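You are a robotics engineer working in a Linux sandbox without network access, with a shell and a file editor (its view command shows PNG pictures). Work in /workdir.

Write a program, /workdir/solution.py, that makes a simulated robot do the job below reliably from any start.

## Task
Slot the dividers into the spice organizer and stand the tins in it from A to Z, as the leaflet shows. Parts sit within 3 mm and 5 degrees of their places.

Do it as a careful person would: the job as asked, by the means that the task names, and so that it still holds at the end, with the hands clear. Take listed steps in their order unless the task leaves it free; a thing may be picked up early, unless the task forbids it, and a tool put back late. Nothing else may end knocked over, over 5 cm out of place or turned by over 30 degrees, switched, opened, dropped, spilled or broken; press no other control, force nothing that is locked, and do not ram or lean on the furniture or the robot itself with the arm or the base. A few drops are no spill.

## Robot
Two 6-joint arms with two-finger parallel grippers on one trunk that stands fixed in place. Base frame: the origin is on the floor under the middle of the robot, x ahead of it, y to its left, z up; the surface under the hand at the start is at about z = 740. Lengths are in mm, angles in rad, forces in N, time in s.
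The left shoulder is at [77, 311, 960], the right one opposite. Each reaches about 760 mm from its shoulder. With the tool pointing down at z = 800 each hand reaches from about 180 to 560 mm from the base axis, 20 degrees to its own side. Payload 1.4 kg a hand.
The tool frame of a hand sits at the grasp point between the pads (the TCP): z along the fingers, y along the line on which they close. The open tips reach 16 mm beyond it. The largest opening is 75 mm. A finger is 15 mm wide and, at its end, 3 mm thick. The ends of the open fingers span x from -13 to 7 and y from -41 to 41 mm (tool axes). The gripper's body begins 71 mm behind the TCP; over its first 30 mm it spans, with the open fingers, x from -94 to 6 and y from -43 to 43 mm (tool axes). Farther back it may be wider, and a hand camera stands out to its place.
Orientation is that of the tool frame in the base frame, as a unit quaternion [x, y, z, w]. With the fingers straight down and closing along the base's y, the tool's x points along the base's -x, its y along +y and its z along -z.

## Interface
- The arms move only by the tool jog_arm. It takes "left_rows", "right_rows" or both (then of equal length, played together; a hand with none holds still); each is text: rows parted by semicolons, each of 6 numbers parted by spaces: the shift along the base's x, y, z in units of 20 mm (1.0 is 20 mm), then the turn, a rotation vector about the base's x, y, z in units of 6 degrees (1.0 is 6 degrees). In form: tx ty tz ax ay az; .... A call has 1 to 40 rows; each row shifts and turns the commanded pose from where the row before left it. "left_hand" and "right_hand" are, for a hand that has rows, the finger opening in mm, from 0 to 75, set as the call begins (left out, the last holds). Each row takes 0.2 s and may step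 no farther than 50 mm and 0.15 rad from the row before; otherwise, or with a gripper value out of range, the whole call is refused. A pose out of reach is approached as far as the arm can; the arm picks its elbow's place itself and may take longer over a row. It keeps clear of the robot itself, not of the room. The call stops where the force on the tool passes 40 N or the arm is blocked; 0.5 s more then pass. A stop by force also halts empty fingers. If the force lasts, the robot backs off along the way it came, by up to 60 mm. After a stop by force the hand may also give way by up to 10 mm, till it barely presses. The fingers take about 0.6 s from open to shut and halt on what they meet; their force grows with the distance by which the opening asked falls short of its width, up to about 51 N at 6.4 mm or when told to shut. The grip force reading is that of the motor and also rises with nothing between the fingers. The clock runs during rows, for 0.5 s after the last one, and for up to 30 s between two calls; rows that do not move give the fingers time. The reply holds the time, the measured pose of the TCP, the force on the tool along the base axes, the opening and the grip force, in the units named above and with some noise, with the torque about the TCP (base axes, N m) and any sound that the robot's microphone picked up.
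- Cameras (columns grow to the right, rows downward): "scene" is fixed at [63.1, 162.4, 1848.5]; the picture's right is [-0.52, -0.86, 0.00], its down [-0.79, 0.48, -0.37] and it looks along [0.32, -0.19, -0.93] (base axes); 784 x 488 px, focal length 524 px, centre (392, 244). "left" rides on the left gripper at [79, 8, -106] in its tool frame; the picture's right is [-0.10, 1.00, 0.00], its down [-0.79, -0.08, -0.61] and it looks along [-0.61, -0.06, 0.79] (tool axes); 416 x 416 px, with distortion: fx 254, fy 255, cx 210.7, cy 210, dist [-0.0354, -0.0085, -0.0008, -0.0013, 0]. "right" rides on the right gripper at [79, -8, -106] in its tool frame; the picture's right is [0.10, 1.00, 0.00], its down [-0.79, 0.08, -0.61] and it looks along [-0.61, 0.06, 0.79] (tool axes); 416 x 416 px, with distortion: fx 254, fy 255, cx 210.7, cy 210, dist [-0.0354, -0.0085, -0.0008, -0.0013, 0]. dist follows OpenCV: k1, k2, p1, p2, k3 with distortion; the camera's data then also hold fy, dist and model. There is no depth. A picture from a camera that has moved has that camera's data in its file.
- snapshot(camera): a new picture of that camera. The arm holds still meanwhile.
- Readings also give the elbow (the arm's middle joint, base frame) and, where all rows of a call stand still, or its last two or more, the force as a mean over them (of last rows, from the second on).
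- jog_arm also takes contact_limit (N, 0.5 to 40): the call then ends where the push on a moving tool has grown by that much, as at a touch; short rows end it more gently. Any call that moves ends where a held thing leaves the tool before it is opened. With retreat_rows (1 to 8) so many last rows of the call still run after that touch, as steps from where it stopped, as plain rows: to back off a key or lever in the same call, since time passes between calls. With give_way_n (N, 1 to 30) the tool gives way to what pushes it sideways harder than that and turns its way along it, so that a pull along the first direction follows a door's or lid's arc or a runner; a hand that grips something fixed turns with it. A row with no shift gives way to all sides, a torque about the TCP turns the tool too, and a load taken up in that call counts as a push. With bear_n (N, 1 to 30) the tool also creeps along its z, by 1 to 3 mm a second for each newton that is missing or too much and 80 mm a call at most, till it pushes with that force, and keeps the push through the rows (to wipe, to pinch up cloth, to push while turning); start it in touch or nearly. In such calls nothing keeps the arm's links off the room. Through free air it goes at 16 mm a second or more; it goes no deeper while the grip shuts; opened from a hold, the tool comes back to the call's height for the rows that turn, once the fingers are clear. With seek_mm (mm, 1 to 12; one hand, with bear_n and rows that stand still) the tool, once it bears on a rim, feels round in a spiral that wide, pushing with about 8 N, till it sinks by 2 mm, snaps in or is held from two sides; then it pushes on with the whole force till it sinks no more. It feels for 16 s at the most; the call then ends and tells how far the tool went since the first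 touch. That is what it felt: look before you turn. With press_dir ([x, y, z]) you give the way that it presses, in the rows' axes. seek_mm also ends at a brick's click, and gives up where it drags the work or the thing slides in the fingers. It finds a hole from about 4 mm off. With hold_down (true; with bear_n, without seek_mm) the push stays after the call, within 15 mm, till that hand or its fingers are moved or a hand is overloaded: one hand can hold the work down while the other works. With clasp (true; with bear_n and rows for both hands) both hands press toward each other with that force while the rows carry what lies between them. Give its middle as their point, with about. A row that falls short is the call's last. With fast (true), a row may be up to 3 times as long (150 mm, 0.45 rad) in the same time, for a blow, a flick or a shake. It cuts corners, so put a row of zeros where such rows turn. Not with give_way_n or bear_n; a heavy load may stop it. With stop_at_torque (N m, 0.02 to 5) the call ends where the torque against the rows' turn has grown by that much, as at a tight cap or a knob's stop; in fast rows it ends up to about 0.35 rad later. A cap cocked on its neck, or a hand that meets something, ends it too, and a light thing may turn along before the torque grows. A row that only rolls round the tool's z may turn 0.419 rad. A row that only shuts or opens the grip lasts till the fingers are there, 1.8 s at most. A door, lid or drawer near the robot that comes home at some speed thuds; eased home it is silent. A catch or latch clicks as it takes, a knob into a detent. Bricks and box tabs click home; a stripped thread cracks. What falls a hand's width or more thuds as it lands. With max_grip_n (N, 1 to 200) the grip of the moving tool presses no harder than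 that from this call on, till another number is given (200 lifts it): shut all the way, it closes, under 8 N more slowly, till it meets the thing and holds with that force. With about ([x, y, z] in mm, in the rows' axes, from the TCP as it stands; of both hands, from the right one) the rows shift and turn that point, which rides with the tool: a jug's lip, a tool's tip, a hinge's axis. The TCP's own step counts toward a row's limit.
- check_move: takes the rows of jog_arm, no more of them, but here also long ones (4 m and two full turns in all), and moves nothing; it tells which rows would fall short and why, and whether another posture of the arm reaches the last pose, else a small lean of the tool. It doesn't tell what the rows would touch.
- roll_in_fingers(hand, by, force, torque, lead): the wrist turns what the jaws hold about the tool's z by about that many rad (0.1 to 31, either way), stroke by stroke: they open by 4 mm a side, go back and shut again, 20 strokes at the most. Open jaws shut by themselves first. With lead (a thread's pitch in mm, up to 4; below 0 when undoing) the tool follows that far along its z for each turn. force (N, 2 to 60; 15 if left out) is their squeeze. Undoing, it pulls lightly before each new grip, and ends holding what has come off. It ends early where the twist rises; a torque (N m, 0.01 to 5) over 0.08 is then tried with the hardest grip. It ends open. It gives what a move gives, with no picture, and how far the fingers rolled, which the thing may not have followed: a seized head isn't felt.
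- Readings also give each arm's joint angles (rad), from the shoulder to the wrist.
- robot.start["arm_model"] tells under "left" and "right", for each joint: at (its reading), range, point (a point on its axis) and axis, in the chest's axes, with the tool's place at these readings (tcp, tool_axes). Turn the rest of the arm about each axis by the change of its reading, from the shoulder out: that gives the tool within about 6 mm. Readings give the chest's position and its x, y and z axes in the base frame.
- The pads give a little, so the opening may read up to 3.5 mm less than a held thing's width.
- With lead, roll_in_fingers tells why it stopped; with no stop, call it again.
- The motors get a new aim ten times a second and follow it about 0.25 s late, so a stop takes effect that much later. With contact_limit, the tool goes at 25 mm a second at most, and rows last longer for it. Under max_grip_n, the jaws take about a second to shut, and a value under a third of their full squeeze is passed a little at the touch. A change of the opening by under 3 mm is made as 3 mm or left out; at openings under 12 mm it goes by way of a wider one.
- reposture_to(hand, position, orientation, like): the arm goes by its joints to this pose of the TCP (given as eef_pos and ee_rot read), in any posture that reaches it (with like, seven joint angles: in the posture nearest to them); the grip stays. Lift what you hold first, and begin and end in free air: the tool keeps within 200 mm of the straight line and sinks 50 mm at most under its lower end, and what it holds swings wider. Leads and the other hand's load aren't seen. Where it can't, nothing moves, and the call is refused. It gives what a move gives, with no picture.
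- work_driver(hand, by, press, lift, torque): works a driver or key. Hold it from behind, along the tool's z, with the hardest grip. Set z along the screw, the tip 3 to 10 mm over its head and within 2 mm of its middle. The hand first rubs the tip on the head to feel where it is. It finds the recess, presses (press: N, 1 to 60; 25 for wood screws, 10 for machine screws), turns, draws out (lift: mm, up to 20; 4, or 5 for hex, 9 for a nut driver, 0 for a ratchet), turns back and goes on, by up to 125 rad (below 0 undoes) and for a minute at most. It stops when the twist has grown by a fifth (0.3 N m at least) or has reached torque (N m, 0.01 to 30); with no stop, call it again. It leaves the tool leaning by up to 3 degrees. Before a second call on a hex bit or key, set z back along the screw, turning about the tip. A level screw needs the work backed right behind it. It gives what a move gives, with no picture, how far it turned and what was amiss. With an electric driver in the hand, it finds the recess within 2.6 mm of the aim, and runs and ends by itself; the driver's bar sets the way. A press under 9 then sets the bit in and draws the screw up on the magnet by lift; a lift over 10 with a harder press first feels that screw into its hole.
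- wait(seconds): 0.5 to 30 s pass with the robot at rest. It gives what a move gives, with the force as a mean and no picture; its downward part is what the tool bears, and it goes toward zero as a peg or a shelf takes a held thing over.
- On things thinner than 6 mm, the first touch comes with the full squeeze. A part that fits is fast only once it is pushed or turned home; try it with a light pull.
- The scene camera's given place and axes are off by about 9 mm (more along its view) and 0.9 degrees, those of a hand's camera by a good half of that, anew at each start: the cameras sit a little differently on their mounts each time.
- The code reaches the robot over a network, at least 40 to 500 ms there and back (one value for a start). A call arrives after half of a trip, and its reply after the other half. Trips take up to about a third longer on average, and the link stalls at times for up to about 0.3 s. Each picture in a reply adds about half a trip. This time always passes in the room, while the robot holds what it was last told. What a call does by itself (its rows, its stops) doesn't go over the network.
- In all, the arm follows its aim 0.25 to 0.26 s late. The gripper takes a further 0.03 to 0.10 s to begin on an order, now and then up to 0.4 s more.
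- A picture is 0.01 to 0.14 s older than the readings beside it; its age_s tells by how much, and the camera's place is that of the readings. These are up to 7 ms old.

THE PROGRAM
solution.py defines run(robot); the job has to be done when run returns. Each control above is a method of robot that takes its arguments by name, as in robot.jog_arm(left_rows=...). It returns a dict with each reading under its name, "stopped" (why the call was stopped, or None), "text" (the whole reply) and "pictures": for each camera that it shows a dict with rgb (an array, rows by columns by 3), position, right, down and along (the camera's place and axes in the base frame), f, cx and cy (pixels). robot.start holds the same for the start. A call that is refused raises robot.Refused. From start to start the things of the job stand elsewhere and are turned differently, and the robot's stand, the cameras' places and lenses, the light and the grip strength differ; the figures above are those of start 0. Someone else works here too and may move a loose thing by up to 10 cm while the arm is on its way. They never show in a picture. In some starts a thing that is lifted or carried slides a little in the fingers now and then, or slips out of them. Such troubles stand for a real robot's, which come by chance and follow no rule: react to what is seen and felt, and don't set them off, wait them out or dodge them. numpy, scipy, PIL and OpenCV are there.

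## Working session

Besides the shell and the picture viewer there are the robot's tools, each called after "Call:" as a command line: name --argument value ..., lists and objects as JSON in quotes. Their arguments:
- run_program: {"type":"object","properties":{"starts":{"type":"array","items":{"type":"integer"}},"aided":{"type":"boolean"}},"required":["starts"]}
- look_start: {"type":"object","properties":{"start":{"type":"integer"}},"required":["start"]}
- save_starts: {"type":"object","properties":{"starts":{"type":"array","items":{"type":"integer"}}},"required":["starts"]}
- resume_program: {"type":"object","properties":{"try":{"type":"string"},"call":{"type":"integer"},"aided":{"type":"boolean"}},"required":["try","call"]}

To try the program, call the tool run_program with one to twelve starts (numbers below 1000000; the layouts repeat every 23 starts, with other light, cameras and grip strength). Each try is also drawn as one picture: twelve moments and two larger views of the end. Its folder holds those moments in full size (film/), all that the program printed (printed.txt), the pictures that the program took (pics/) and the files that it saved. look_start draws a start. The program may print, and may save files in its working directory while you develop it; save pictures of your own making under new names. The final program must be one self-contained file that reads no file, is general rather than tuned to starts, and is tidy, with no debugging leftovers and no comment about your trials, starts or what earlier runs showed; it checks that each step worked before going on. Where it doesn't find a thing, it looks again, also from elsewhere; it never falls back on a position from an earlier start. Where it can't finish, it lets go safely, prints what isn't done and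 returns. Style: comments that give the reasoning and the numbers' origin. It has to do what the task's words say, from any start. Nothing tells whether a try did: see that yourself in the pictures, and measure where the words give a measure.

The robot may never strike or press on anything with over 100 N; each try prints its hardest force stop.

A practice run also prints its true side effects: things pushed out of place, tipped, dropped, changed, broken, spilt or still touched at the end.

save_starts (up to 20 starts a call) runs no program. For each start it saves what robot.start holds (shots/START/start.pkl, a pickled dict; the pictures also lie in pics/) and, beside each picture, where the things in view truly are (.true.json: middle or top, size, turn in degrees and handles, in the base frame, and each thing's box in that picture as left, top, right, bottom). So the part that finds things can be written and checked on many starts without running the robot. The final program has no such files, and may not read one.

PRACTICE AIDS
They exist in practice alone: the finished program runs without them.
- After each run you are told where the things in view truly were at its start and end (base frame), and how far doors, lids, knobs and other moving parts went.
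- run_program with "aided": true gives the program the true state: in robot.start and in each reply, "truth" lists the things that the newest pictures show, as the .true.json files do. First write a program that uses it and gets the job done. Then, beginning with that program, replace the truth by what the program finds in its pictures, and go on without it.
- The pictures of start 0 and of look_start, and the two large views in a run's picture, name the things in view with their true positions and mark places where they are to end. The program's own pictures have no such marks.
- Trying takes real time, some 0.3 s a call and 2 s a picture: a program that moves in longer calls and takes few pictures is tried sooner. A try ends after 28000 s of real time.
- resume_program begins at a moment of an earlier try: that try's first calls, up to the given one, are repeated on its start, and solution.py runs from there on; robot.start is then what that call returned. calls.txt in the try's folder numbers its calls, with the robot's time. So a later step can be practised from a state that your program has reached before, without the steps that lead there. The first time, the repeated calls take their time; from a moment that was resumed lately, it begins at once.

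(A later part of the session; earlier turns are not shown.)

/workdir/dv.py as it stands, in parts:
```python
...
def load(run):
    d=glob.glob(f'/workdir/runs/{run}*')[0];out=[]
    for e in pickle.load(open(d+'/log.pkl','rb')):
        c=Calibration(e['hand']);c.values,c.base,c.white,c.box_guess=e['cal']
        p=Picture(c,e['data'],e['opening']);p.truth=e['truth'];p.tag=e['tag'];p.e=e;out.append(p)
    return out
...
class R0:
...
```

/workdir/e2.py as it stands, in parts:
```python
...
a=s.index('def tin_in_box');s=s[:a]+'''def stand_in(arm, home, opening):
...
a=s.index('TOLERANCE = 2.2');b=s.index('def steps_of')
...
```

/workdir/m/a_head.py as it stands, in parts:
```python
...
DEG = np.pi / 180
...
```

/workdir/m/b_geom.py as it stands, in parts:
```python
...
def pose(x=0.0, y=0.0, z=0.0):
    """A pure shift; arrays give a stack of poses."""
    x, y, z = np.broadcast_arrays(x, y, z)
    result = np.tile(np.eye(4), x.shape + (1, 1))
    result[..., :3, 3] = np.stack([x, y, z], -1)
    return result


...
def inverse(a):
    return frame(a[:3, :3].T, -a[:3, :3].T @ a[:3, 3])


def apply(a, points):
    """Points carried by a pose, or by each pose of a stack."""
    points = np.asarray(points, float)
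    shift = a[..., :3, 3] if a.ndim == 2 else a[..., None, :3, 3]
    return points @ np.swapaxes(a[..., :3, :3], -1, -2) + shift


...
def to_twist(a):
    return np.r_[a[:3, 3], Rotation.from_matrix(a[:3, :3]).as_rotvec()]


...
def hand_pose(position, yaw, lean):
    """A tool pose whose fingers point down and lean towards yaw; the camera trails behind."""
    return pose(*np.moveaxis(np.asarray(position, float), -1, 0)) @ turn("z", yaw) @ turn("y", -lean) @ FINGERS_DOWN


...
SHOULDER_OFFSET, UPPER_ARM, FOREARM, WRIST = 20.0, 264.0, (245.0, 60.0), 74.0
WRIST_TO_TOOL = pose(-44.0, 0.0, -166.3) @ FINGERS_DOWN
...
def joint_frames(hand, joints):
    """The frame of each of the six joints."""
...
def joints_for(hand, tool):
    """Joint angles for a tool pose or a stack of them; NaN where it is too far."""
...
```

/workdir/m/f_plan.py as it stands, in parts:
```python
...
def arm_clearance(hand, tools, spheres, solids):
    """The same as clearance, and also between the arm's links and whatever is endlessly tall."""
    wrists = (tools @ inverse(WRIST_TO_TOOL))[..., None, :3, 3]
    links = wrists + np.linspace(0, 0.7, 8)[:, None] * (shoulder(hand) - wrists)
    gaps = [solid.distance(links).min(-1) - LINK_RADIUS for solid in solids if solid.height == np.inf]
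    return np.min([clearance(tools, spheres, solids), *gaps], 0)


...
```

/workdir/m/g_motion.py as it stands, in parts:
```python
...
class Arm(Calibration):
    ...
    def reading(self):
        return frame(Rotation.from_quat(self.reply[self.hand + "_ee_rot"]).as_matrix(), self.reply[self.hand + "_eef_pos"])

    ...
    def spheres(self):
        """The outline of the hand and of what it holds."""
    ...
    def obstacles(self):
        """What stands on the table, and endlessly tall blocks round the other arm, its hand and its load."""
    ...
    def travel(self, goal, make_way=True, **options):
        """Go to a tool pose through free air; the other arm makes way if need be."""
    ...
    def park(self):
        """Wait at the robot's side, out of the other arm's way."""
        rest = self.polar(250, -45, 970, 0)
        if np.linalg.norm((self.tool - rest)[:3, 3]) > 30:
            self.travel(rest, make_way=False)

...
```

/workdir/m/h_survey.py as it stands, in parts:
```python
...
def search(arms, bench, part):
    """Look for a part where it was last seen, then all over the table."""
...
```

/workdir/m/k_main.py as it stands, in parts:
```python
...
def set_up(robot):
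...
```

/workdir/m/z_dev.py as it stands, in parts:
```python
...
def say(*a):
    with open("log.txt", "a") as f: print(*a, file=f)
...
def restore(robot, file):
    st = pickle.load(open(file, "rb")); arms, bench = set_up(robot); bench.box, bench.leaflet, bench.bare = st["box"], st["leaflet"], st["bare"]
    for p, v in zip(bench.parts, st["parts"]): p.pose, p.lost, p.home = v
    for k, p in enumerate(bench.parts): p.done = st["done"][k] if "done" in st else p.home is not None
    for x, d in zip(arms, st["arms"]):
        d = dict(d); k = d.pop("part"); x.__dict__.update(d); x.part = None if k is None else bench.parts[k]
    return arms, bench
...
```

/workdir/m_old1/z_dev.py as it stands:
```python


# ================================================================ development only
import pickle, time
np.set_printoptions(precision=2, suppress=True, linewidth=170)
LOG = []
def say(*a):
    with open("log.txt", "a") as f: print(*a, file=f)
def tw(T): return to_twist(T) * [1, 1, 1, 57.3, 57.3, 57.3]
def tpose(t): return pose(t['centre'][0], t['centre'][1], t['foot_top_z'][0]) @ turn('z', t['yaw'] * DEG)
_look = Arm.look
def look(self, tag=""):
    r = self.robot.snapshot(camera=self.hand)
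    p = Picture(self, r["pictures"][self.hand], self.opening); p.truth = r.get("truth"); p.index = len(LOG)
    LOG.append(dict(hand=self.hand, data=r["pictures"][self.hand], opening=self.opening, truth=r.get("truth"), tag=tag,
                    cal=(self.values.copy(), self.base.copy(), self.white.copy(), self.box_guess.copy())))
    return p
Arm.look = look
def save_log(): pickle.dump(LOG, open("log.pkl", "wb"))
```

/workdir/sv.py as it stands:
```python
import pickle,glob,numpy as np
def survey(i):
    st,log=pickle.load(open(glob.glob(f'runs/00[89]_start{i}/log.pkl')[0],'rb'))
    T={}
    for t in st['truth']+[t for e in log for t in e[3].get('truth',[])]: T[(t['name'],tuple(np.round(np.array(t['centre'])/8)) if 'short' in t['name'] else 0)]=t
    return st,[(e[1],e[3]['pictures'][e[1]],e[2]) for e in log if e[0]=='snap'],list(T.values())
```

```bash
cd /workdir; cat lg.sh; ls; ls runs | tail -12; ./lg.sh 034_start3 'RESULT|ends|depth|watch|PLAN|TROUBLE' | head -90 | cut -c1-170
```

```text
#!/bin/bash
# lg.sh RUN [pattern]: condensed log
for d in /workdir/runs/$1*; do echo "== $d"; grep -E "${2:-CAL|LINEUP|plate|PLAN|RESULT|TROUBLE|Error|!!}" $d/log.txt | cut -c1-190; grep -A12 Traceback $d/printed.txt | cut -c1-200; done
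cal.pkl
cands.pkl
dv.py
e1.py
e2.py
e3.py
e4.py
ed.py
ev.py
fits.pkl
fits2.pkl
hd.py
lay.py
layouts.pkl
lg.sh
m
m_old1
m_old2
mk.sh
pics
pv.py
runs
shots
solution.py
src
start0
sv.py
t1.py
t10.py
t11.py
t12.py
t13.py
t14.py
t15.py
t16.py
t17.py
t18.py
t19.py
t2.py
t20.py
t21.py
t22.py
t23.py
t24.py
t25.py
t26.py
t27.py
t28.py
t29.py
t3.py
t30.py
t31.py
t32.py
t33.py
t34.py
t35.py
t36.py
t37.py
t38.py
t4.py
t40.py
t41.py
t42.py
t43.py
t44.py
t45.py
t46.py
t47.py
t48.py
t49.py
t5.py
t50.py
t51.py
t52.py
t53.py
t54.py
t55.py
t56.py
t57.py
t58.py
t59.py
t6.py
t7.py
t8.py
t9.py
tr.py
v
x1.py
x2.py
x3.py
x4.py
x5.py
x6.py
x7.py
x8.py
x9.py
z.py
030_start0
031_start0
032_start0
032_start3
032_start7
033_start7
034_start1
034_start2
034_start3
034_start4
034_start5
034_start6
== /workdir/runs/034_start3
PLAN short divider right lean 5 x 0.0 cost 8.6 [ 360. -145.] [ 374.81 -326.49]
PLAN short divider left lean 25 x 0.0 cost 1.9 True [ 360.72 -145.65]
watch 82 82 38 287
  ends [ -2.7  -4.9   5.8  -2.1 -12.8  14.5] F [-2.99  0.5   0.1 ] held [ 4.84 28.89] -24.9
  ends [ 0.2  0.  -4.2  0.9 -4.9  7.7] F [-4.44  1.52 -0.2 ] held [ 4.92 29.68] -24.2
  ends [ 0.4  0.4 -6.5  0.4  0.7 -6.9] F [-0.57  0.53  0.5 ] held [ 5.59 28.45] -24.9
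  depth 18 0 23.5 [-0.6 -0.1  1.6]
  depth 30 0 11.2 [-0.5  0.   1.6]
  depth 45.2 0 -0.5 [-1.6  0.9  6.9]
  ends [  0.2   0.3 -38.4   0.2  -0.3 -38.5] F [ 1.72 -0.69  6.9 ] held [ 5.6  28.04] -25.1
RESULT short divider 0 False
  ends [ -3.5  -3.5   9.5  -2.8 -11.2  19.2] F [ 1.9  -0.65  0.3 ] held [ 6.06 28.81] -24.8
  ends [ 0.2  0.5 -4.6  0.8 -4.3  6.4] F [ 6.67 -2.34 -0.61] held [ 5.67 29.11] -24.6
  ends [ 0.7  0.7 -7.6  0.7  0.8 -7.5] F [-0.01  0.1   1.3 ] held [ 4.89 28.3 ] -24.9
  depth 18 0 22.1 [-0.5 -0.9  0.7]
  depth 30 0 8.4 [ 3.1 -1.8  0.5]
  depth 45.2 0 -0.1 [-0.9  0.6  8.5]
  ends [  0.3   0.2 -38.4   0.3  -0.4 -38.5] F [ 0.99 -0.49  8.5 ] held [ 5.24 27.89] -25.2
RESULT short divider 1 False
watch 82 82 38 287
  ends [ -5.1  -4.9  10.1  -4.4 -12.9  19.9] F [ 1.32 -0.02 -1.1 ] held [ 6.27 28.84] -25.2
  ends [ 0.2  0.5 -5.5  1.  -4.3  6.8] F [ 3.   -1.31 -0.3 ] held [ 4.85 29.38] -24.5
  ends [ 0.6  0.7 -8.4  0.6  0.6 -7.5] F [ 6.99 -1.82 -0.5 ] held [ 5.45 28.05] -24.6
  depth 18 0 22.1 [-0.9 -1.   1.3]
  depth 30 0 9.8 [ 0.3 -0.6  0.4]
  depth 45.2 0 -0.0 [-1.2  0.8  7.9]
  ends [  0.6   0.5 -38.7   0.6   0.5 -38.8] F [ 1.32 -0.64  7.9 ] held [ 5.5  28.09] -25.2
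RESULT short divider 2 True
PLAN short divider right lean 30 x 15.0 cost 4.6 True [ 409.65 -327.27]
watch -87 -97 38 287
  ends [ -1.   -4.8   4.4  -0.3 -14.   13.3] F [-3.21 -1.64 -0.3 ] held [19.49 27.55] -30.2
  ends [ 0.5  0.1 -2.7  1.  -3.4  7.6] F [-1.95 -2.07  0.2 ] held [19.44 27.91] -30.1
  ends [-3.4  0.6 -2.6 -3.3  2.1 -0.6] F [3.1  3.32 0.29] held [19.41 28.31] -30.1
RESULT short divider 0 False
  ends [  0.5  -5.1   4.2   1.2 -13.5  13.2] F [-1.73 -2.15 -1.4 ] held [19.45 27.62] -30.4
  ends [ 0.5 -0.6 -1.2  1.1 -5.1  9. ] F [-5.27 -5.05  2.3 ] held [19.15 28.24] -30.1
RESULT short divider 1 False
watch -88 -98 45 287
  ends [-2.  -2.7  4.9 -1.4 -9.9 14. ] F [-3.13 -3.04 -1.  ] held [19.29 27.51] -30.0
  ends [ 0.3 -0.7 -2.2  0.8 -5.1  7.2] F [-3.05 -2.92 -0.5 ] held [19.48 27.86] -30.2
  ends [-4.3  0.6 -2.8 -4.2  1.8 -0.4] F [3.01 3.4  3.19] held [19.64 27.55] -30.3
RESULT short divider 2 False
  ends [ -0.4  -4.4   4.4   0.4 -13.1  14.3] F [-0.32  0.16 -0.3 ] held [19.24 27.87] -29.9
  ends [ 0.3 -0.7 -2.1  0.8 -4.5  7.4] F [-3.11 -2.42 -1.1 ] held [19.37 27.76] -30.0
  ends [-4.7  0.2 -2.2 -4.7  2.1 -0.2] F [5.22 5.09 4.08] held [19.91 27.59] -30.2
RESULT short divider 3 False
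TROUBLE the short divider does not go in
PLAN short divider right lean 30 x 15.0 cost 3.3 True [ 411.01 -326.48]
watch -87 -97 38 287
  ends [ -2.4  -2.8   4.7  -1.7 -10.6  14.9] F [-2.83 -2.19 -0.3 ] held [19.36 27.68] -30.0
  ends [ 0.5 -0.5 -1.1  1.  -4.3  8.3] F [ 1.88  1.86 -0.  ] held [19.4  27.52] -30.2
RESULT short divider 0 False
  ends [ -3.4  -2.5   5.5  -2.7 -10.   15.3] F [-2.77 -2.69 -0.4 ] held [19.51 27.91] -30.3
  ends [ 0.6 -0.8 -1.2  1.1 -5.   8.3] F [-5.52 -5.57 -0.  ] held [19.29 28.23] -30.3
RESULT short divider 1 False
watch -87 -97 38 307
  ends [-2.  -1.9  4.9 -1.4 -9.1 13.4] F [-2.84 -2.9  -0.6 ] held [19.75 27.65] -30.1
  ends [ 0.3 -0.6 -3.   0.9 -4.7  7.4] F [0.1  0.82 0.7 ] held [19.69 27.97] -30.0
  ends [-0.8  0.3 -2.7 -0.7  1.8 -1.4] F [4.88 4.55 3.09] held [19.7 27.9] -30.2
RESULT short divider 2 False
  ends [ -2.   -1.8   4.9  -1.2 -10.2  15. ] F [ 0.87 -0.49 -0.1 ] held [19.63 27.58] -30.1
  ends [ 0.8 -1.1 -0.9  1.3 -4.6  8.7] F [ 5.29  5.03 -0.6 ] held [19.79 27.96] -30.2
RESULT short divider 3 False
TROUBLE the short divider does not go in
PLAN short divider right lean 30 x 15.0 cost 3.3 True [ 411.01 -326.48]
watch -87 -97 38 287
  ends [ -1.8  -2.3   4.7  -1.1 -10.5  13.8] F [-3.27 -3.55 -0.2 ] held [19.8  27.87] -30.2
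  ends [ 0.5 -0.8 -1.8  1.  -4.6  7.4] F [-0.39  0.66 -0.6 ] held [19.25 27.96] -30.2
RESULT short divider 0 False
  ends [-2.  -2.4  5.6 -1.3 -9.8 14.8] F [ 3.95  2.94 -0.4 ] held [19.45 28.11] -30.1
  ends [ 0.4 -0.4 -2.2  0.9 -4.8  7.4] F [ 2.71  3.18 -0.3 ] held [19.76 28.19] -30.2
  ends [-4.5  1.  -2.6 -4.4  1.7 -0.6] F [ 1.14 -0.97  3.6 ] held [19.16 28.  ] -30.2
RESULT short divider 1 False
watch -87 -97 38 307
  ends [  0.2  -3.6   4.4   0.9 -12.2  13.1] F [-2.43 -2.24 -0.4 ] held [19.58 27.78] -30.0
  ends [ 0.3 -0.7 -2.1  0.8 -5.4  7.4] F [-0.53 -1.38 -0.1 ] held [19.42 28.34] -30.1
  ends [-4.8  0.9 -2.  -4.8  1.9 -0.7] F [6.48 5.45 2.58] held [19.59 27.9 ] -30.3
RESULT short divider 2 False
  ends [ -0.   -3.9   5.1   0.7 -12.5  14.3] F [-0.52 -2.18 -1.  ] held [19.35 27.82] -30.3
  ends [ 0.2 -0.6 -1.9  0.7 -4.6  8. ] F [ 2.93  2.29 -0.7 ] held [19.44 27.94] -30.1
RESULT short divider 3 False
TROUBLE the short divider does not go in
PLAN short divider right lean 30 x 15.0 cost 3.3 True [ 411.01 -326.48]
watch -87 -97 38 287
  ends [ -1.8  -3.5   4.5  -1.1 -10.9  14.2] F [-2.58 -2.66 -0.4 ] held [19.47 27.68] -30.2
  ends [ 0.5 -0.6 -2.4  1.  -4.7  7.2] F [ 1.11  1.55 -0.1 ] held [19.63 27.81] -30.3
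  ends [-3.6  0.4 -2.5 -3.6  1.9 -0.7] F [3.65 3.18 4.29] held [19.3  27.71] -30.4
RESULT short divider 0 False
  ends [ -0.2  -4.2   7.7   0.5 -13.1  16.7] F [ 0.31  0.75 -0.2 ] held [19.47 27.85] -30.2
```

```bash
cd /workdir; cat dv.py | head -60; cat x8.py; cat ev.py; grep -n -B14 -A2 -m1 'RESULT short divider 0 False' runs/034_start3/log.txt | cut -c1-150
```

```text
import os;os.environ['OPENBLAS_NUM_THREADS']='1'
import glob,pickle,sys,time
for f in sorted(glob.glob('/workdir/m/[a-y]_*.py')): exec(compile(open(f).read(),f,'exec'))
np.set_printoptions(precision=2,suppress=True,linewidth=190)
cv2.setNumThreads(1)
from sv import survey
def big(p,s=1,g=1): return cv2.resize((255*(np.clip(p.rgb[...,::-1],0,255)/255)**g).astype(np.uint8),None,fx=s,fy=s,interpolation=cv2.INTER_CUBIC)
def dots(im,uv,s=1,col=(0,255,0),r=10):
    for u in np.reshape(uv,(-1,2)):
        if abs(u).max()<3000: cv2.circle(im,(int((u[0]+.5)*s*16-8),int((u[1]+.5)*s*16-8)),r,col,-1,cv2.LINE_AA,4)
def show(im,p,T,shape,s=1,col=(0,255,0),r=10): dots(im,p.project(apply(T,shape.edges(inverse(T)[:3,3])[:,0])),s,col,r)
def txt(im,t,at=(4,16)): cv2.putText(im,str(t),at,0,.5,(0,0,0),3);cv2.putText(im,str(t),at,0,.5,(0,255,255),1)
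def grid(ims,n,name='s'):
    ims=list(ims)
    while len(ims)%n: ims.append(np.zeros_like(ims[0]))
    cv2.imwrite(f'/workdir/v/{name}.png',np.vstack([np.hstack(ims[i:i+n]) for i in range(0,len(ims),n)]))
def tw(T): return to_twist(T)*[1,1,1,57.3,57.3,57.3]
def tpose(t): return pose(t['centre'][0],t['centre'][1],t['foot_top_z'][0])@turn('z',t['yaw']*DEG)
def calibrated(i):
    st,V,T=survey(i);C=pickle.load(open('/workdir/cal.pkl','rb'))[i];A={};P={}
    for h in C:
        c=A[h]=Calibration(h);c.values,c.base,c.white,c.box_guess=C[h]
        P[h]=[Picture(c,p,r[h+'_gripper_width']) for cam,p,r in V if cam==h]
    return A,P,T
def load(run):
    d=glob.glob(f'/workdir/runs/{run}*')[0];out=[]
    for e in pickle.load(open(d+'/log.pkl','rb')):
        c=Calibration(e['hand']);c.values,c.base,c.white,c.box_guess=e['cal']
        p=Picture(c,e['data'],e['opening']);p.truth=e['truth'];p.tag=e['tag'];p.e=e;out.append(p)
    return out
def checkpoint(*a): pass
SAID=[]
def say(*a): SAID.append(a)
class TinStub: half=np.array([20.,20.]);height=70.;rounding=20.
def shape_of(n): return LONG_SHAPE if 'long' in n else SHORT_SHAPE if 'short' in n else TinStub
def world(i):
    T=survey(23+i)[2];bench=Bench();bench.box=tpose(T[0])
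    bench.parts=[Part(t['name'],shape_of(t['name']),tpose(t)) for t in T[1:]]
    A={h:Calibration(h) for h in SIDE}
    for a in A.values(): a.bench=bench
    return bench,A
def tpl(): pass

class R0:
    start={h+'_ee_rot':[0,1,0,0] for h in SIDE}|{h+'_eef_pos':[260,460*SIDE[h],970] for h in SIDE}|{h+'_gripper_width':75 for h in SIDE}
def bench_at(p):
    arms,b=set_up(R0);b.box,b.leaflet=p.e['box'],p.e['leaflet']
    for q,v in zip(b.parts,p.e['parts']): q.pose,q.lost,q.home=v
    return b
def final_cal(P,n=None):
    """give the survey pictures their arm's final calibration"""
    for h in SIDE:
        last=[p for p in P if p.e['hand']==h and p.e['leaflet'] is not None][0].arm
        for p in P[:n]:
            if p.e['hand']==h: p.arm=last;p.develop()
def said():
    for s in SAID:
        if s[0]!='   fit': print(*s)
    SAID.clear()
def main(robot):
    robot.n=N0
    arms,bench=restore(robot,glob.glob(f'/workdir/runs/{RUN}*/cp{N0}.pkl')[0])
    assemble(arms,bench)
    for a in arms: a.park()
import glob
"""ev.py RUN: last true place of each part against its home, from the truth beside the pictures"""
from dv import *
def boxpose(truths):
    b=[t for T in truths for t in T if 'organizer' in t['name']][-1];return b
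for d in sorted(glob.glob(f'/workdir/runs/{sys.argv[1]}*')):
    L=pickle.load(open(d+'/log.pkl','rb'));last={};sh=[]
    for k,e in enumerate(L):
        T=e['truth'] or []
        for t in T: last[t['name']]=t
        s=[t for t in T if 'short' in t['name'] and abs(t['centre'][2]-769)<1.5]
        if len(s)==5: sh=s
    if not last: continue
    b=last['spice organizer'];B=pose(*b['centre'][:2],740)@turn('z',b['yaw']*DEG)
    if sh:
        c=np.array([t['centre'][:2] for t in sh]);loc=apply(inverse(B),np.c_[c,[740]*5])[:,:2];a=np.polyfit(loc[:,0],loc[:,1],1)[0]
        B=B@pose(*loc.mean(0)*5/6)@turn('z',np.clip(a*.6,-.5*DEG,.5*DEG))
    cells=[(CELL*c,CELL*r) for r in (.5,-.5) for c in np.arange(-2.5,3)];out=[]
    for n,c,q in zip(SPICES,cells,L[-1]['parts'][6:]):
        t=last.get(n+' tin');e=apply(inverse(B),t['centre'])[:2]-c if t else np.full(2,np.nan)
        m=None if q[2] is None else q[2][:2,3]-c
        out.append(f"{n[:2]} {e[0]:.1f},{e[1]:.1f}"+('' if m is None else f"({m[0]:.1f},{m[1]:.1f})")+('!!' if not np.hypot(*e)<2.9 else ''))
    print(d[-11:],' '.join(out))
89-   fit BoxShape 38 0.46 99 [-0.21 -1.08  0.09 -0.05  0.05  0.02]
90-   fit Partly 38 0.43 48 [-0.34 -0.04  1.17 -0.01 -0.7  -0.  ]
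91-   filled 0.9169563813643022
92-   fit Partly 37 0.39 27 [ 0.01 -0.03 -0.01  0.1   0.    0.19]
93-  ends [ 0.4  0.4 -6.5  0.4  0.7 -6.9] F [-0.57  0.53  0.5 ] held [ 5.59 28.45] -24.9
94-  depth 18 0 23.5 [-0.6 -0.1  1.6]
95-  depth 30 0 11.2 [-0.5  0.   1.6]
96-  depth 45.2 0 -0.5 [-1.6  0.9  6.9]
97-   fit BoxShape 39 0.54 156 [-0.7  -0.41 -2.8  -0.1   0.03 -0.05]
98-   fit BoxShape 40 0.56 129 [ 0.67 -0.51  0.1  -0.02 -0.    0.11]
99-   fit Partly 40 0.64 57 [ 0.09  0.    0.4  -0.01 -0.2  -0.  ]
100-   filled 0.9266373390375182
101-   fit Partly 39 0.2 14 [-0.   -0.28 -0.01  0.1   0.   -0.1 ]
102-  ends [  0.2   0.3 -38.4   0.2  -0.3 -38.5] F [ 1.72 -0.69  6.9 ] held [ 5.6  28.04] -25.1
103:RESULT short divider 0 False
104-   fit BoxShape 41 0.56 186 [ 1.14  0.16 -1.01  0.04  0.08 -0.06]
105-   fit BoxShape 42 0.43 114 [-0.52 -0.69  0.09 -0.04  0.09  0.14]
```

```bash
cd /workdir; for r in 034_start1 034_start2 034_start3; do grep -E 'PLAN.*divider|RESULT.*divider|-3[0-9]\.[0-9].*held|-4[0-9]\.[0-9].*held' runs/$r/log.txt | awk '/PLAN/{printf "\n%s %s %s lean %s x %s: ", $2,$3,$4,$6,$8} /ends/{gsub(/[\[\]]/," "); printf "(%s,%s) ", $4,$7} /RESULT/{printf "%s ", $5}'; echo; done
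```

```text
short divider right lean 15 x 0.0: False False False False 
short divider right lean 15 x 0.0: False (-40.9,-40.7) True 
short divider right lean 10 x 0.0: (-40.5,-39.7) True 
short divider right lean 10 x 0.0: (-42.7,-42.5) True 
short divider right lean 10 x 0.0: (-40.3,-40.6) True 
short divider right lean 10 x 0.0: (-39.9,-39.2) True 
long divider right lean 10 x -22.0: False (-42.5,-42.1) True 

short divider right lean 25 x 0.0: False False False False 
short divider right lean 25 x 0.0: False False False False 
short divider right lean 25 x 0.0: False False False False 
short divider right lean 25 x 0.0: (-41.2,-40.3) True 
short divider right lean 15 x 0.0: False (-40.9,-40.2) True 
short divider right lean 10 x 0.0: (-41.1,-41.7) True 
short divider right lean 10 x 0.0: (-40.6,-40.3) True 
short divider right lean 10 x 0.0: (-40.5,-40.2) True 
long divider right lean 20 x -27.0: False (-42.9,-42.6) True 

short divider right lean 5 x 0.0: 
short divider left lean 25 x 0.0: (-38.4,-38.5) False (-38.4,-38.5) False (-38.7,-38.8) True 
short divider right lean 30 x 15.0: False False False False 
short divider right lean 30 x 15.0: False False False False 
short divider right lean 30 x 15.0: False False False False 
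short divider right lean 30 x 15.0: False False False False 
short divider right lean 30 x 15.0: False False False False 
short divider right lean 30 x 15.0: False False False False 
short divider right lean 30 x 15.0: False False False False 
short divider right lean 30 x 15.0: False False False (-42.3,-42.2) True 
short divider right lean 25 x 0.0: False False False False 
short divider right lean 25 x 0.0: False False False False 
short divider right lean 25 x 0.0: False False (-41.6,-42.1) True 
short divider right lean 15 x 0.0: (-39.9,-39.5) True 
short divider right lean 15 x 0.0: (-39.7,-39.3) True 
long divider right lean 30 x 23.0: (5.2,35.2) False (-40.8,-39.7) True 
```

```bash
cd /workdir; f(){ grep -E 'CHECKP|PLAN|RESULT|ends|depth' runs/$1/log.txt | sed -n "$2" | sed -e 's/  */ /g' | cut -c1-110; }; f 034_start1 1,26p; echo; f 034_start2 1,22p; grep CHECKP runs/034_start[123]/log.txt | grep divider | cut -c6-
```

```text
CHECKPOINT 54 short divider pic 26 t 114
PLAN short divider right lean 15 x 0.0 cost 0.9 True [ 323.38 -419.81]
 ends [ -1.3 -4.4 4. -0.5 -12.4 14.2] F [-3.05 -2.66 0.41] held [ 1.82 28.33] -13.7
 ends [ 0.7 0.7 -2.1 1.2 -4.4 7.1] F [-2.27 -1.94 -0.49] held [ 1.81 27.92] -13.5
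 ends [ 0.5 2.4 -0.9 0.5 3.3 -0.6] F [6.59 4.29 6.25] held [ 2.4 28.42] -13.3
RESULT short divider 0 False
 ends [ -0.8 -2.8 5. -0.1 -11.7 14. ] F [-3.15 -2.86 -0.79] held [ 1.97 28.01] -13.4
 ends [ 0.5 0.8 -3.1 1. -3.6 7. ] F [-5.03 -3.7 -0.88] held [ 1.95 28.26] -13.2
 ends [ 0.2 5.5 -0.3 0.3 7. -0.6] F [7.36 5.88 3.66] held [ 2.06 28.23] -13.4
RESULT short divider 1 False
 ends [ -0.7 -4.1 5.2 0.1 -12.4 15. ] F [-2.26 -2.54 -0.49] held [ 2.04 27.67] -13.3
 ends [ 0.5 -0.1 -3.4 1. -4.6 6.1] F [-3.45 -2.67 -0.18] held [ 1.98 28.01] -13.5
 ends [ 0.1 2.1 -1. 0.1 3.2 -0.4] F [6.99 4.09 5.55] held [ 1.96 28.03] -13.3
RESULT short divider 2 False
 ends [ -1.2 -4.2 5.5 -0.5 -12.7 14.6] F [-2.26 -2.34 -0.09] held [ 1.83 27.64] -13.3
 ends [ 0.7 0. -2.3 1.2 -3.8 7.6] F [5.44 3.3 0.47] held [ 1.58 28.32] -13.1
 ends [ 0.3 3.3 -0.4 0.4 5.2 -0.1] F [4.9 4.45 6.17] held [ 1.85 28. ] -13.3
RESULT short divider 3 False
PLAN short divider right lean 15 x 0.0 cost 0.3 True [ 323.86 -419.65]
 ends [ -2.5 -4.3 5.6 -1.8 -12. 15.4] F [-0.78 -1.21 -0.4 ] held [ 1.49 28.08] -13.2
 ends [ 0.6 0.8 -2.6 1.2 -3.9 7.7] F [ 2.46 1.85 -0.71] held [ 1.66 28.38] -13.2
 ends [ 0.2 2.3 -0.6 0.2 3.7 -0.3] F [5.3 3.96 6.66] held [ 2.32 28.05] -13.3
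RESULT short divider 0 False
 ends [ -0.7 -3.6 6.5 0. -12.1 15.6] F [-2.86 -2.15 -0.39] held [ 1.93 28.39] -13.3
 ends [ 0.5 -0.2 -3.2 1. -4.5 7. ] F [3.56 2.37 0.18] held [ 1.79 27.85] -13.0
 ends [-0.3 0.5 -7. -0.3 0.4 -8. ] F [ 6.13 4.98 -0.23] held [ 2.13 27.96] -13.4

CHECKPOINT 54 short divider pic 26 t 127
PLAN short divider right lean 25 x 0.0 cost 1.6 True [ 376.19 -391.84]
 ends [ -1.4 -3.3 4.4 -0.7 -11.6 13.6] F [-1.97 -4.18 0.6 ] held [ 3.62 28.82] -24.9
 ends [ 1.2 -0.1 -1. 1.8 -4.8 9.3] F [1.5 2.32 0.5 ] held [ 3.56 28.43] -24.7
RESULT short divider 0 False
 ends [ -2.8 -2.6 6.2 -2.1 -10.2 16.2] F [-1.39 -4.45 -0.6 ] held [ 3.7 28.32] -24.8
 ends [ 0.3 0.5 -2.9 0.7 -3.4 6.6] F [3.31 4.6 0.29] held [ 3.6 28.45] -24.6
 ends [-1.3 1.3 -2. -1.2 2.1 -0.3] F [5.31 6.71 4.87] held [ 3.36 27.67] -24.6
RESULT short divider 1 False
 ends [ -1.8 -1.6 4.5 -1.2 -10. 13.8] F [-2.17 -4.22 -1.3 ] held [ 3.72 28.47] -24.7
 ends [ 0.5 0.4 -3.4 1. -3.4 6.9] F [-1.88 -0.76 -0.7 ] held [ 3.59 28.84] -24.5
 ends [-1.1 1.7 -2.1 -1. 3.1 -0.8] F [-1.52 -2.62 7.11] held [ 3.83 28.83] -24.5
RESULT short divider 2 False
 ends [ -0.7 -1.2 4.2 -0. -10.1 13.4] F [-1.99 -2.84 -0.7 ] held [ 3.56 28.88] -24.5
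 ends [ 1. -0.3 -1.9 1.4 -4.7 6.9] F [ 0.19 -0.37 -0.2 ] held [ 3.48 28.37] -24.5
RESULT short divider 3 False
PLAN short divider right lean 25 x 0.0 cost 0.8 True [ 376.04 -392.98]
 ends [ -2. -2.8 4.3 -1.3 -10.6 14. ] F [-1.29 -2.78 -0.9 ] held [ 3.48 28.74] -24.6
 ends [ 0.5 -0. -2.1 1. -4.4 8. ] F [ 1.25 1.64 -0. ] held [ 3.64 28.63] -24.5
 ends [-1. 2.2 -1. -1. 3.2 -0.9] F [3.15 4.55 3.39] held [ 3.31 28.41] -24.9
RESULT short divider 0 False
 ends [-1.8 -1.2 4.4 -1.1 -9. 14.1] F [-0.98 -0.64 -1.9 ] held [ 3.67 28.48] -24.7
034_start1/log.txt:CHECKPOINT 54 short divider pic 26 t 114
034_start1/log.txt:CHECKPOINT 154 short divider pic 78 t 282
034_start1/log.txt:CHECKPOINT 184 short divider pic 90 t 333
034_start1/log.txt:CHECKPOINT 214 short divider pic 102 t 384
034_start1/log.txt:CHECKPOINT 244 short divider pic 114 t 435
034_start1/log.txt:CHECKPOINT 274 long divider pic 126 t 486
034_start2/log.txt:CHECKPOINT 54 short divider pic 26 t 127
034_start2/log.txt:CHECKPOINT 237 short divider pic 122 t 466
034_start2/log.txt:CHECKPOINT 280 short divider pic 142 t 547
034_start2/log.txt:CHECKPOINT 310 short divider pic 154 t 606
034_start2/log.txt:CHECKPOINT 340 short divider pic 166 t 664
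034_start2/log.txt:CHECKPOINT 370 long divider pic 178 t 722
034_start3/log.txt:CHECKPOINT 54 short divider pic 26 t 114
034_start3/log.txt:CHECKPOINT 144 short divider pic 61 t 319
034_start3/log.txt:CHECKPOINT 555 short divider pic 281 t 957
034_start3/log.txt:CHECKPOINT 702 short divider pic 357 t 1186
034_start3/log.txt:CHECKPOINT 732 short divider pic 369 t 1240
034_start3/log.txt:CHECKPOINT 762 long divider pic 381 t 1293
```

```bash
cd /workdir; ls runs/034_start1 | head -30; sed -n 62,66p runs/034_start1/calls.txt | cut -c1-260; sed -n 56,75p runs/034_start1/moves.txt | cut -c1-150; cat x7.py | head -50
```

```text
calls.txt
cp154.pkl
cp184.pkl
cp214.pkl
cp244.pkl
cp274.pkl
cp317.pkl
cp349.pkl
cp370.pkl
cp411.pkl
cp453.pkl
cp475.pkl
cp515.pkl
cp54.pkl
cp641.pkl
cp692.pkl
cp716.pkl
cp772.pkl
cp809.pkl
film
film.png
log.pkl
log.txt
moves.txt
pics
printed.txt
solution.py
62 144.5 s jog_arm
63 150.6 s jog_arm
64 158.1 s jog_arm
65 158.2 s snapshot
66 158.5 s snapshot
#114 227 r wipe 13 T lag [-1.1 -2.3  6.2] 0.6 F [-4.9 -4.4  6.2] w 4.5  
#117 230 r thread 7  lag [ 0.7 -0.6  2.6] 0.6 F [-3.8 -2.1  0.3] w 4.5  
#118 231 l rise 1  lag [-0.1  0.1 -0.2] 0.1 F [ 0.3 -0.3 -0.7] w 75.0  
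#119 233 r rise 3  lag [-0.9 -0.5 -2.8] 0.2 F [ 0.  -1.1 -0.5] w 4.5  
#120 235 r travel 5  lag [-0.7  0.9  2. ] 0.4 F [1.4 0.4 0.2] w 4.5  
#121 237 l travel 3  lag [-0.4 -0.3 -0.8] 0.3 F [ 1.5 -1.3 -0.1] w 75.0  
#124 240 r thread 3  lag [ 0.9 -0.4 -1.1] 0.5 F [ 0.8  1.2 -0.4] w 4.5  
#127 241 r thread 2 T lag [-1.1 -0.6 -0.3] 0.3 F [1.8 1.9 0.3] w 4.5  
#128 248 r wipe 31 T lag [ 2.2 -0.4  2.4] 1.1 F [-2.5 -1.8 -0.7] w 4.5  
#131 252 r wipe 13 T lag [-0.9 -2.   6.2] 0.5 F [-5.3 -3.9  6.7] w 4.5  
#134 255 r thread 7  lag [ 0.  -0.9  1.2] 0.4 F [ 1.3  0.3 -0.3] w 4.5  
#137 257 r thread 3  lag [-0.8 -0.7 -0.4] 0.5 F [ 2.9  2.1 -0.4] w 4.5  
#140 259 r thread 2 T lag [0.4 0.4 0.4] 0.2 F [0.7 1.4 0. ] w 4.5  
#141 266 r wipe 31 T lag [2.9 0.3 1.1] 0.8 F [-3.6 -2.3  0.2] w 4.5  
#144 269 r wipe 13 T lag [-0.   0.9  0.6] 1.0 F [-6.2 -4.9 -0.2] w 4.5  
#147 272 r push_home 4 T lag [0.2 0.  1.3] 1.1 F [-2.7 -2.   0.2] w 4.5  
#148 274 r push_home 4 T lag [0.5 0.1 2.1] 1.0 F [-0.4 -0.5  1.5] w 4.5  
#149 276 r push_home 6 T lag [ 0.3 -0.7  4.3] 0.8 F [-0.8 -0.3  5.5] w 4.5  
#152 277 r let_go 2  lag [0.  0.2 0.9] 0.4 F [-5.6 -3.9  0.6] w 4.5  
#153 279 r let_go 0  lag [ 0.3 -0.1  0. ] 0.0 F [ 0.  -0.9  1.4] w 14.3  
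import re
def probe(robot,arm,goals):
    cm=[arm.reading]+list(goals)
    rows=[np.r_[(b[:3,3]-a[:3,3])/20,to_twist(b@inverse(a))[3:]/(6*DEG)] for a,b in zip(cm,cm[1:])]
    r=robot.check_move(**{arm.hand+'_rows':"; ".join(" ".join(f"{v:.5f}" for v in row) for row in rows)})
    m=re.search(r'row (\d+): ([^;]*); short by ([\d.]+)',r['text'])
    if not m: return None,r['text'][:80]
    k=int(m[1])-1
    if k==0: return None,'first '+m[2]
    d=goals[k][:3,3]-goals[k-1][:3,3];d/=np.linalg.norm(d)
    return pose(*-d*float(m[3]))@goals[k],m[2]
def main(robot):
    bench=Bench();arms={h:Arm(robot,h,bench) for h in SIDE}
    arms['left'].other,arms['right'].other=arms['right'],arms['left']
    a=arms['right'];l=arms['left'];l.park();R=[]
    for opening in (20,75):
        a.travel(hand_pose([330,-300,950],0,0),opening=opening)
        for x,y,yaw,lean in [(204,-375,-90,0),(215,-375,-90,0),(222,-375,-90,0),(204,-375,-90,20),(190,-375,-90,0),(204,-440,-90,0),(204,-460,-90,0),(204,-480,-90,0),(240,-200,0,0),(260,-200,0,20),(240,-200,0,20),(280,-200,0,35),(300,-200,0,35)]:
            T,why=probe(robot,a,[hand_pose([x,y,z],yaw*DEG,lean*DEG) for z in np.arange(930,740,-5)]);R.append(('deck',opening,T))
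            say(opening,x,y,yaw,lean,None if T is None else T[:3,3],why)
        for y,z,yaw,lean in [(-375,769,-90,0),(-375,769,0,0),(-375,800,0,20),(-150,800,45,0),(-150,800,0,0),(-150,800,0,35)]:
            T,why=probe(robot,a,[hand_pose([x,y,z],yaw*DEG,lean*DEG) for x in np.arange(330,90,-8)]);R.append(('deck',opening,T))
            say(opening,y,z,yaw,lean,None if T is None else T[:3,3],why)
    a.travel(hand_pose([330,-400,950],0,0),opening=5)
    for lo,P,ly,ll in [(75,(380,50,930),-60,35),(0,(380,50,930),-60,35),(75,(300,0,900),-20,35)]:
        l.travel(hand_pose(P,ly*DEG,ll*DEG),opening=lo)
        for x,z,yaw,lean in [(400,830,0,10),(450,830,0,10),(450,830,90,10),(450,830,-70,10),(350,830,45,10),(450,900,45,10)]:
            T,why=probe(robot,a,[hand_pose([x,y,z],yaw*DEG,lean*DEG) for y in np.arange(-330,60,10)]);R.append(('hand',lo,T,l.reading))
            if T is not None:
                A=hand_spheres(5);B=hand_spheres(lo);D=np.linalg.norm(apply(T,A[:,:3])[:,None]-apply(l.reading,B[:,:3]),axis=-1)-A[:,3:]-B[:,3]
                say(lo,P,x,z,yaw,T[:3,3],why,'gap',D.min().round(),A[D.min(1).argmin()],B[D.min(0).argmin()])
            else: say(lo,P,x,z,yaw,why)
    pickle.dump(R,open('probe.pkl','wb'))
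```

```bash
cd /workdir; for r in 4 5 6; do grep -E 'watch|!!|TROUBLE|PLAN' runs/034_start$r/log.txt | head -6 | cut -c1-220; grep -m3 -B2 'would meet' runs/034_start$r/moves.txt | cut -c1-330|head -5; done
```

```text
PLAN short divider right lean 15 x 0.0 cost 1.1 True [ 312.52 -394.52]
watch -99 -99 30 307
!! stop 64 out of reach
TROUBLE the left arm was stopped on its way: out of reach
!! stop 66 out of reach
PLAN short divider right lean 15 x 0.0 cost 0.4 True [ 311.36 -393.17]
#62 161 r rise 7  lag [-0.7  0.1 -1.5] 0.2 F [ 1.8 -0.1 -2.1] w 4.4  
#63 166 r travel 23  lag [1.3 0.  2.3] 0.4 F [-0.9  0.1  1.6] w 4.4  
#64 173 l travel 33  lag [ 0.4 12.   0.9] 3.4 F [-5.   2.  -2.4] w 75.0 out of reach left hand out of reach, approached as far as the arm can: row 31 (row 31: the arm would meet the other arm; short by 5.0 mm and 0.017 rad)
#65 174 l rise 1  lag [ 0.1 -0.1  0.2] 0.2 F [-2.2  0.4 -0.9] w 75.0  
#66 175 r rise 3  lag [  0.4   0.4 -29.1] 0.1 F [ 2.   1.5 -0.4] w 4.4 out of reach right hand out of reach, approached as far as the arm can: row 1 (row 1: the arm would meet the other arm; short by 8.0 mm and 0.0 rad)
PLAN short divider right lean 5 x 0.0 cost 0.7 True [ 253.47 -363.01]
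watch -41 -41 30 307
!! stop 64 out of reach
TROUBLE the left arm was stopped on its way: out of reach
PLAN short divider right lean 5 x 0.0 cost 0.2 True [ 255.77 -363.79]
watch -41 -41 30 307
#62 159 r rise 7  lag [-0.8  0.7 -0.8] 0.2 F [ 0.2  0.2 -1.5] w 4.4  
#63 167 r travel 33  lag [ 0.6 -1.3  1. ] 0.3 F [ 0.5 -0.3 -0.6] w 4.4  
#64 171 l travel 21  lag [ 69.1 105.4   6.9] 26.5 F [-3.4  1.  -1.1] w 75.0 out of reach left hand out of reach, approached as far as the arm can: row 14 (row 14: the arm would meet the other arm; short by 32.0 mm and 0.122 rad)
--
#66 174 r rise 3  lag [-0.2  1.2 -1.1] 0.3 F [ 0.7 -0.2 -0.9] w 4.4  
PLAN short divider right lean 10 x 0.0 cost 1.0 True [ 227.45 -393.25]
watch -89 -89 38 287
!! stop 64 out of reach
TROUBLE the left arm was stopped on its way: out of reach
PLAN short divider right lean 10 x 0.0 cost 0.3 True [ 223.44 -390.87]
watch -89 -89 38 287
#62 151 r rise 7  lag [-1.8  0.8 -0.7] 0.1 F [ 0.   0.3 -1.2] w 4.5  
#63 158 r travel 27  lag [ 1.  -1.6  1.9] 0.4 F [-0.5  0.3  0.6] w 4.5  
#64 164 l travel 31  lag [ 3.6 20.9  1.6] 7.4 F [1.6 1.8 0. ] w 75.0 out of reach left hand out of reach, approached as far as the arm can: row 27 (row 27: the arm would meet the other arm; short by 6.0 mm and 0.035 rad)
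--
#66 167 r rise 3  lag [ 0.4 -0.  -2.6] 0.4 F [-0.1  1.1 -0.6] w 4.5  
```

```bash
cd /workdir; cat ed.py mk.sh; cat > x10.py <<'EOF'
import re,glob
def probe(robot,arm,goals):
    cm=[arm.reading]+list(goals)
    rows=[np.r_[(b[:3,3]-a[:3,3])/20,to_twist(b@inverse(a))[3:]/(6*DEG)] for a,b in zip(cm,cm[1:])]
    r=robot.check_move(**{arm.hand+'_rows':"; ".join(" ".join(f"{v:.5f}" for v in row) for row in rows)})
    m=re.search(r'row (\d+): ([^;]*); short by ([\d.]+)',r['text'])
    if not m: return None,r['text'][:80]
    k=int(m[1])-1
    if k<2: return None,'first '+m[2]
    d=goals[k][:3,3]-goals[k-1][:3,3];d/=np.linalg.norm(d)
    return pose(*-d*float(m[3]))@goals[k],m[2]
def main(robot):
    robot.n=54
    arms,bench=restore(robot,glob.glob('/workdir/runs/034_start4/cp54.pkl')[0]);l,r=arms
    l.park();rng=np.random.default_rng(0);R=[]
    for P,yaw,lean in [((430,-200,900),0,15),((430,-120,900),60,5),((480,-180,900),-50,30)]:
        r.travel(hand_pose(P,yaw*DEG,lean*DEG),opening=5)
        W=(r.reading@inverse(WRIST_TO_TOOL))[:3,3]
        for i in range(110):
            ly,ll=rng.uniform(-120,10)*DEG,rng.uniform(10,50)*DEG
            end=W+[rng.uniform(-170,130),0,rng.uniform(-220,0)];st=end+[rng.uniform(-60,60),300,rng.uniform(0,60)]
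            G=[hand_pose(st+(end-st)*k,ly,ll) for k in np.linspace(0,1,38)]
            T,why=probe(robot,l,G)
            if T is not None and 'other arm' in why: R.append((T,r.reading))
        say(P,len(R))
    pickle.dump(R,open('probe.pkl','wb'))
EOF
./mk.sh x10.py
```

```text
def sub(f,a,b,n=1):
    f='/workdir/'+f;s=open(f).read(); assert a in s,(f,a); open(f,'w').write(s.replace(a,b,n))
#!/bin/bash
# mk.sh extra.py : development build
cd /workdir; cat m/[a-y]_*.py m/z_dev.py "$@" > solution.py
```

Call:
resume_program --try "034_start4" --call 54 --aided true

```text
start 4: the program ran to its end; ended at 156 s after 333 calls; force stops 0; side effects: none; picture: runs/035_start4/film.png
truly, at the start (base frame, mm): spice organizer middle [431.0, -103.0, 764.0], turned 81.0 degrees; short divider middle [320.0, -390.0, 764.0], turned -90.0 degrees; short divider middle [356.0, -390.0, 764.0], turned -90.0 degrees; short divider middle [392.0, -390.0, 764.0], turned -90.0 degrees; short divider middle [428.0, -390.0, 764.0], turned -90.0 degrees; short divider middle [464.0, -390.0, 764.0], turned -90.0 degrees; long divider middle [462.0, -498.0, 764.0], turned 0.0 degrees; anise tin middle [369.0, 284.0, 779.0], turned -118.0 degrees; basil tin middle [595.0, -92.0, 775.0], turned -18.0 degrees; chili tin middle [548.0, -333.0, 779.0], turned -135.0 degrees; dill tin middle [503.0, 240.0, 779.0], turned 123.0 degrees; fennel tin middle [583.0, -567.0, 775.0], turned 173.0 degrees; ginger tin middle [356.0, 407.0, 775.0], turned 148.0 degrees; mace tin middle [289.0, -130.0, 775.0], turned -152.0 degrees; nutmeg tin middle [504.0, -651.0, 775.0], turned -77.0 degrees; oregano tin middle [430.0, 143.0, 779.0], turned 26.0 degrees
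truly, at the end (base frame, mm): spice organizer middle [431.0, -103.0, 764.0], turned 81.0 degrees; short divider middle [320.0, -390.0, 764.0], turned -90.0 degrees; short divider middle [356.0, -390.0, 764.0], turned -90.0 degrees; short divider middle [392.0, -390.0, 764.0], turned -90.0 degrees; short divider middle [428.0, -390.0, 764.0], turned -90.0 degrees; short divider middle [464.0, -390.0, 764.0], turned -90.0 degrees; long divider middle [462.0, -498.0, 764.0], turned 0.0 degrees; anise tin middle [369.0, 284.0, 779.0], turned -118.0 degrees; basil tin middle [595.0, -92.0, 775.0], turned -18.0 degrees; chili tin middle [548.0, -333.0, 779.0], turned -135.0 degrees; dill tin middle [503.0, 240.0, 779.0], turned 123.0 degrees; fennel tin middle [583.0, -567.0, 775.0], turned 173.0 degrees; ginger tin middle [356.0, 407.0, 775.0], turned 148.0 degrees; mace tin middle [289.0, -130.0, 775.0], turned -152.0 degrees; nutmeg tin middle [504.0, -651.0, 775.0], turned -77.0 degrees; oregano tin middle [430.0, 143.0, 779.0], turned 26.0 degrees
```

```bash
cd /workdir; cat > t60.py <<'EOF'
from dv import *
R=pickle.load(open('runs/035_start4/probe.pkl','rb'));print(len(R))
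arms,b=set_up(R0);l,r=arms
def setp(a,T,w): a.reply=dict(a.reply);a.reply[a.hand+'_ee_rot']=Rotation.from_matrix(T[:3,:3]).as_quat();a.reply[a.hand+'_eef_pos']=T[:3,3];a.reply[a.hand+'_gripper_width']=w
def caps(hand,T,ext):
    F=joint_frames(hand,joints_for(hand,T));w=F[4];return np.array([apply(F[3]@pose(0,0,-WRIST),(x,0,0)) for x in np.linspace(0,ext,6)])
out=[]
for T,U in R:
    setp(l,T,75);setp(r,U,5)
    ob=l.obstacles()[-2:]
    g0=arm_clearance('left',T,l.spheres(),ob)
    A=l.spheres();B=r.spheres();a=apply(T,A[:,:3]);bb=apply(U,B[:,:3])
    hh=(np.linalg.norm(a[:,None]-bb,axis=-1)-A[:,3:]-B[:,3]).min()
    row=[g0,hh]
    for ext in (50,):
        cl,cr=caps('left',T,ext),caps('right',U,ext)
        row+=[(np.linalg.norm(a[:,None]-cr,axis=-1)-A[:,3:]).min(),(np.linalg.norm(bb[:,None]-cl,axis=-1)-B[:,3:]).min(),np.linalg.norm(cl[:,None]-cr,axis=-1).min()]
    out.append(row)
out=np.array(out);print(np.percentile(out[:,0],[0,50,80,90,95,100]))
print(out[np.argsort(-out[:,0])[:25]].round())
EOF
python3 t60.py
```

```text
145
[-63.96 -20.46  -3.08   3.22   8.73  42.65]
[[ 43.  56.  61. 142. 159.]
 [ 35.  45.  59. 124. 166.]
 [ 26.  83. 153. 202. 283.]
 [ 19.  24.  85.  53. 115.]
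 [ 16.  29.  81. 134. 215.]
 [ 12.  57. 145. 163. 243.]
 [ 10.  26.  51. 114. 172.]
 [  9.  22.  46. 145. 175.]
 [  8.  41. 113. 152. 242.]
 [  6.  51. 151. 192. 272.]
 [  5.   8.  45.  nan  nan]
 [  5.  15.  73. 137. 214.]
 [  4.  19.  66.  70. 148.]
 [  4.  36.  98. 149. 235.]
 [  3.  18.  90.  45.  83.]
 [  3.  30.  85. 135. 199.]
 [  3.  73. 122. 160. 234.]
 [  3.  26.  64.  69. 145.]
 [  1.  13.  65.  87.  84.]
 [  1.  23.  63.  62. 121.]
 [  0.   9.  96.  45.  88.]
 [ -0.  27.  84. 114. 199.]
 [ -0.  22.  49. 111. 179.]
 [ -1.  18.  73. 120. 203.]
 [ -1.  25.  49. 101. 178.]]
```

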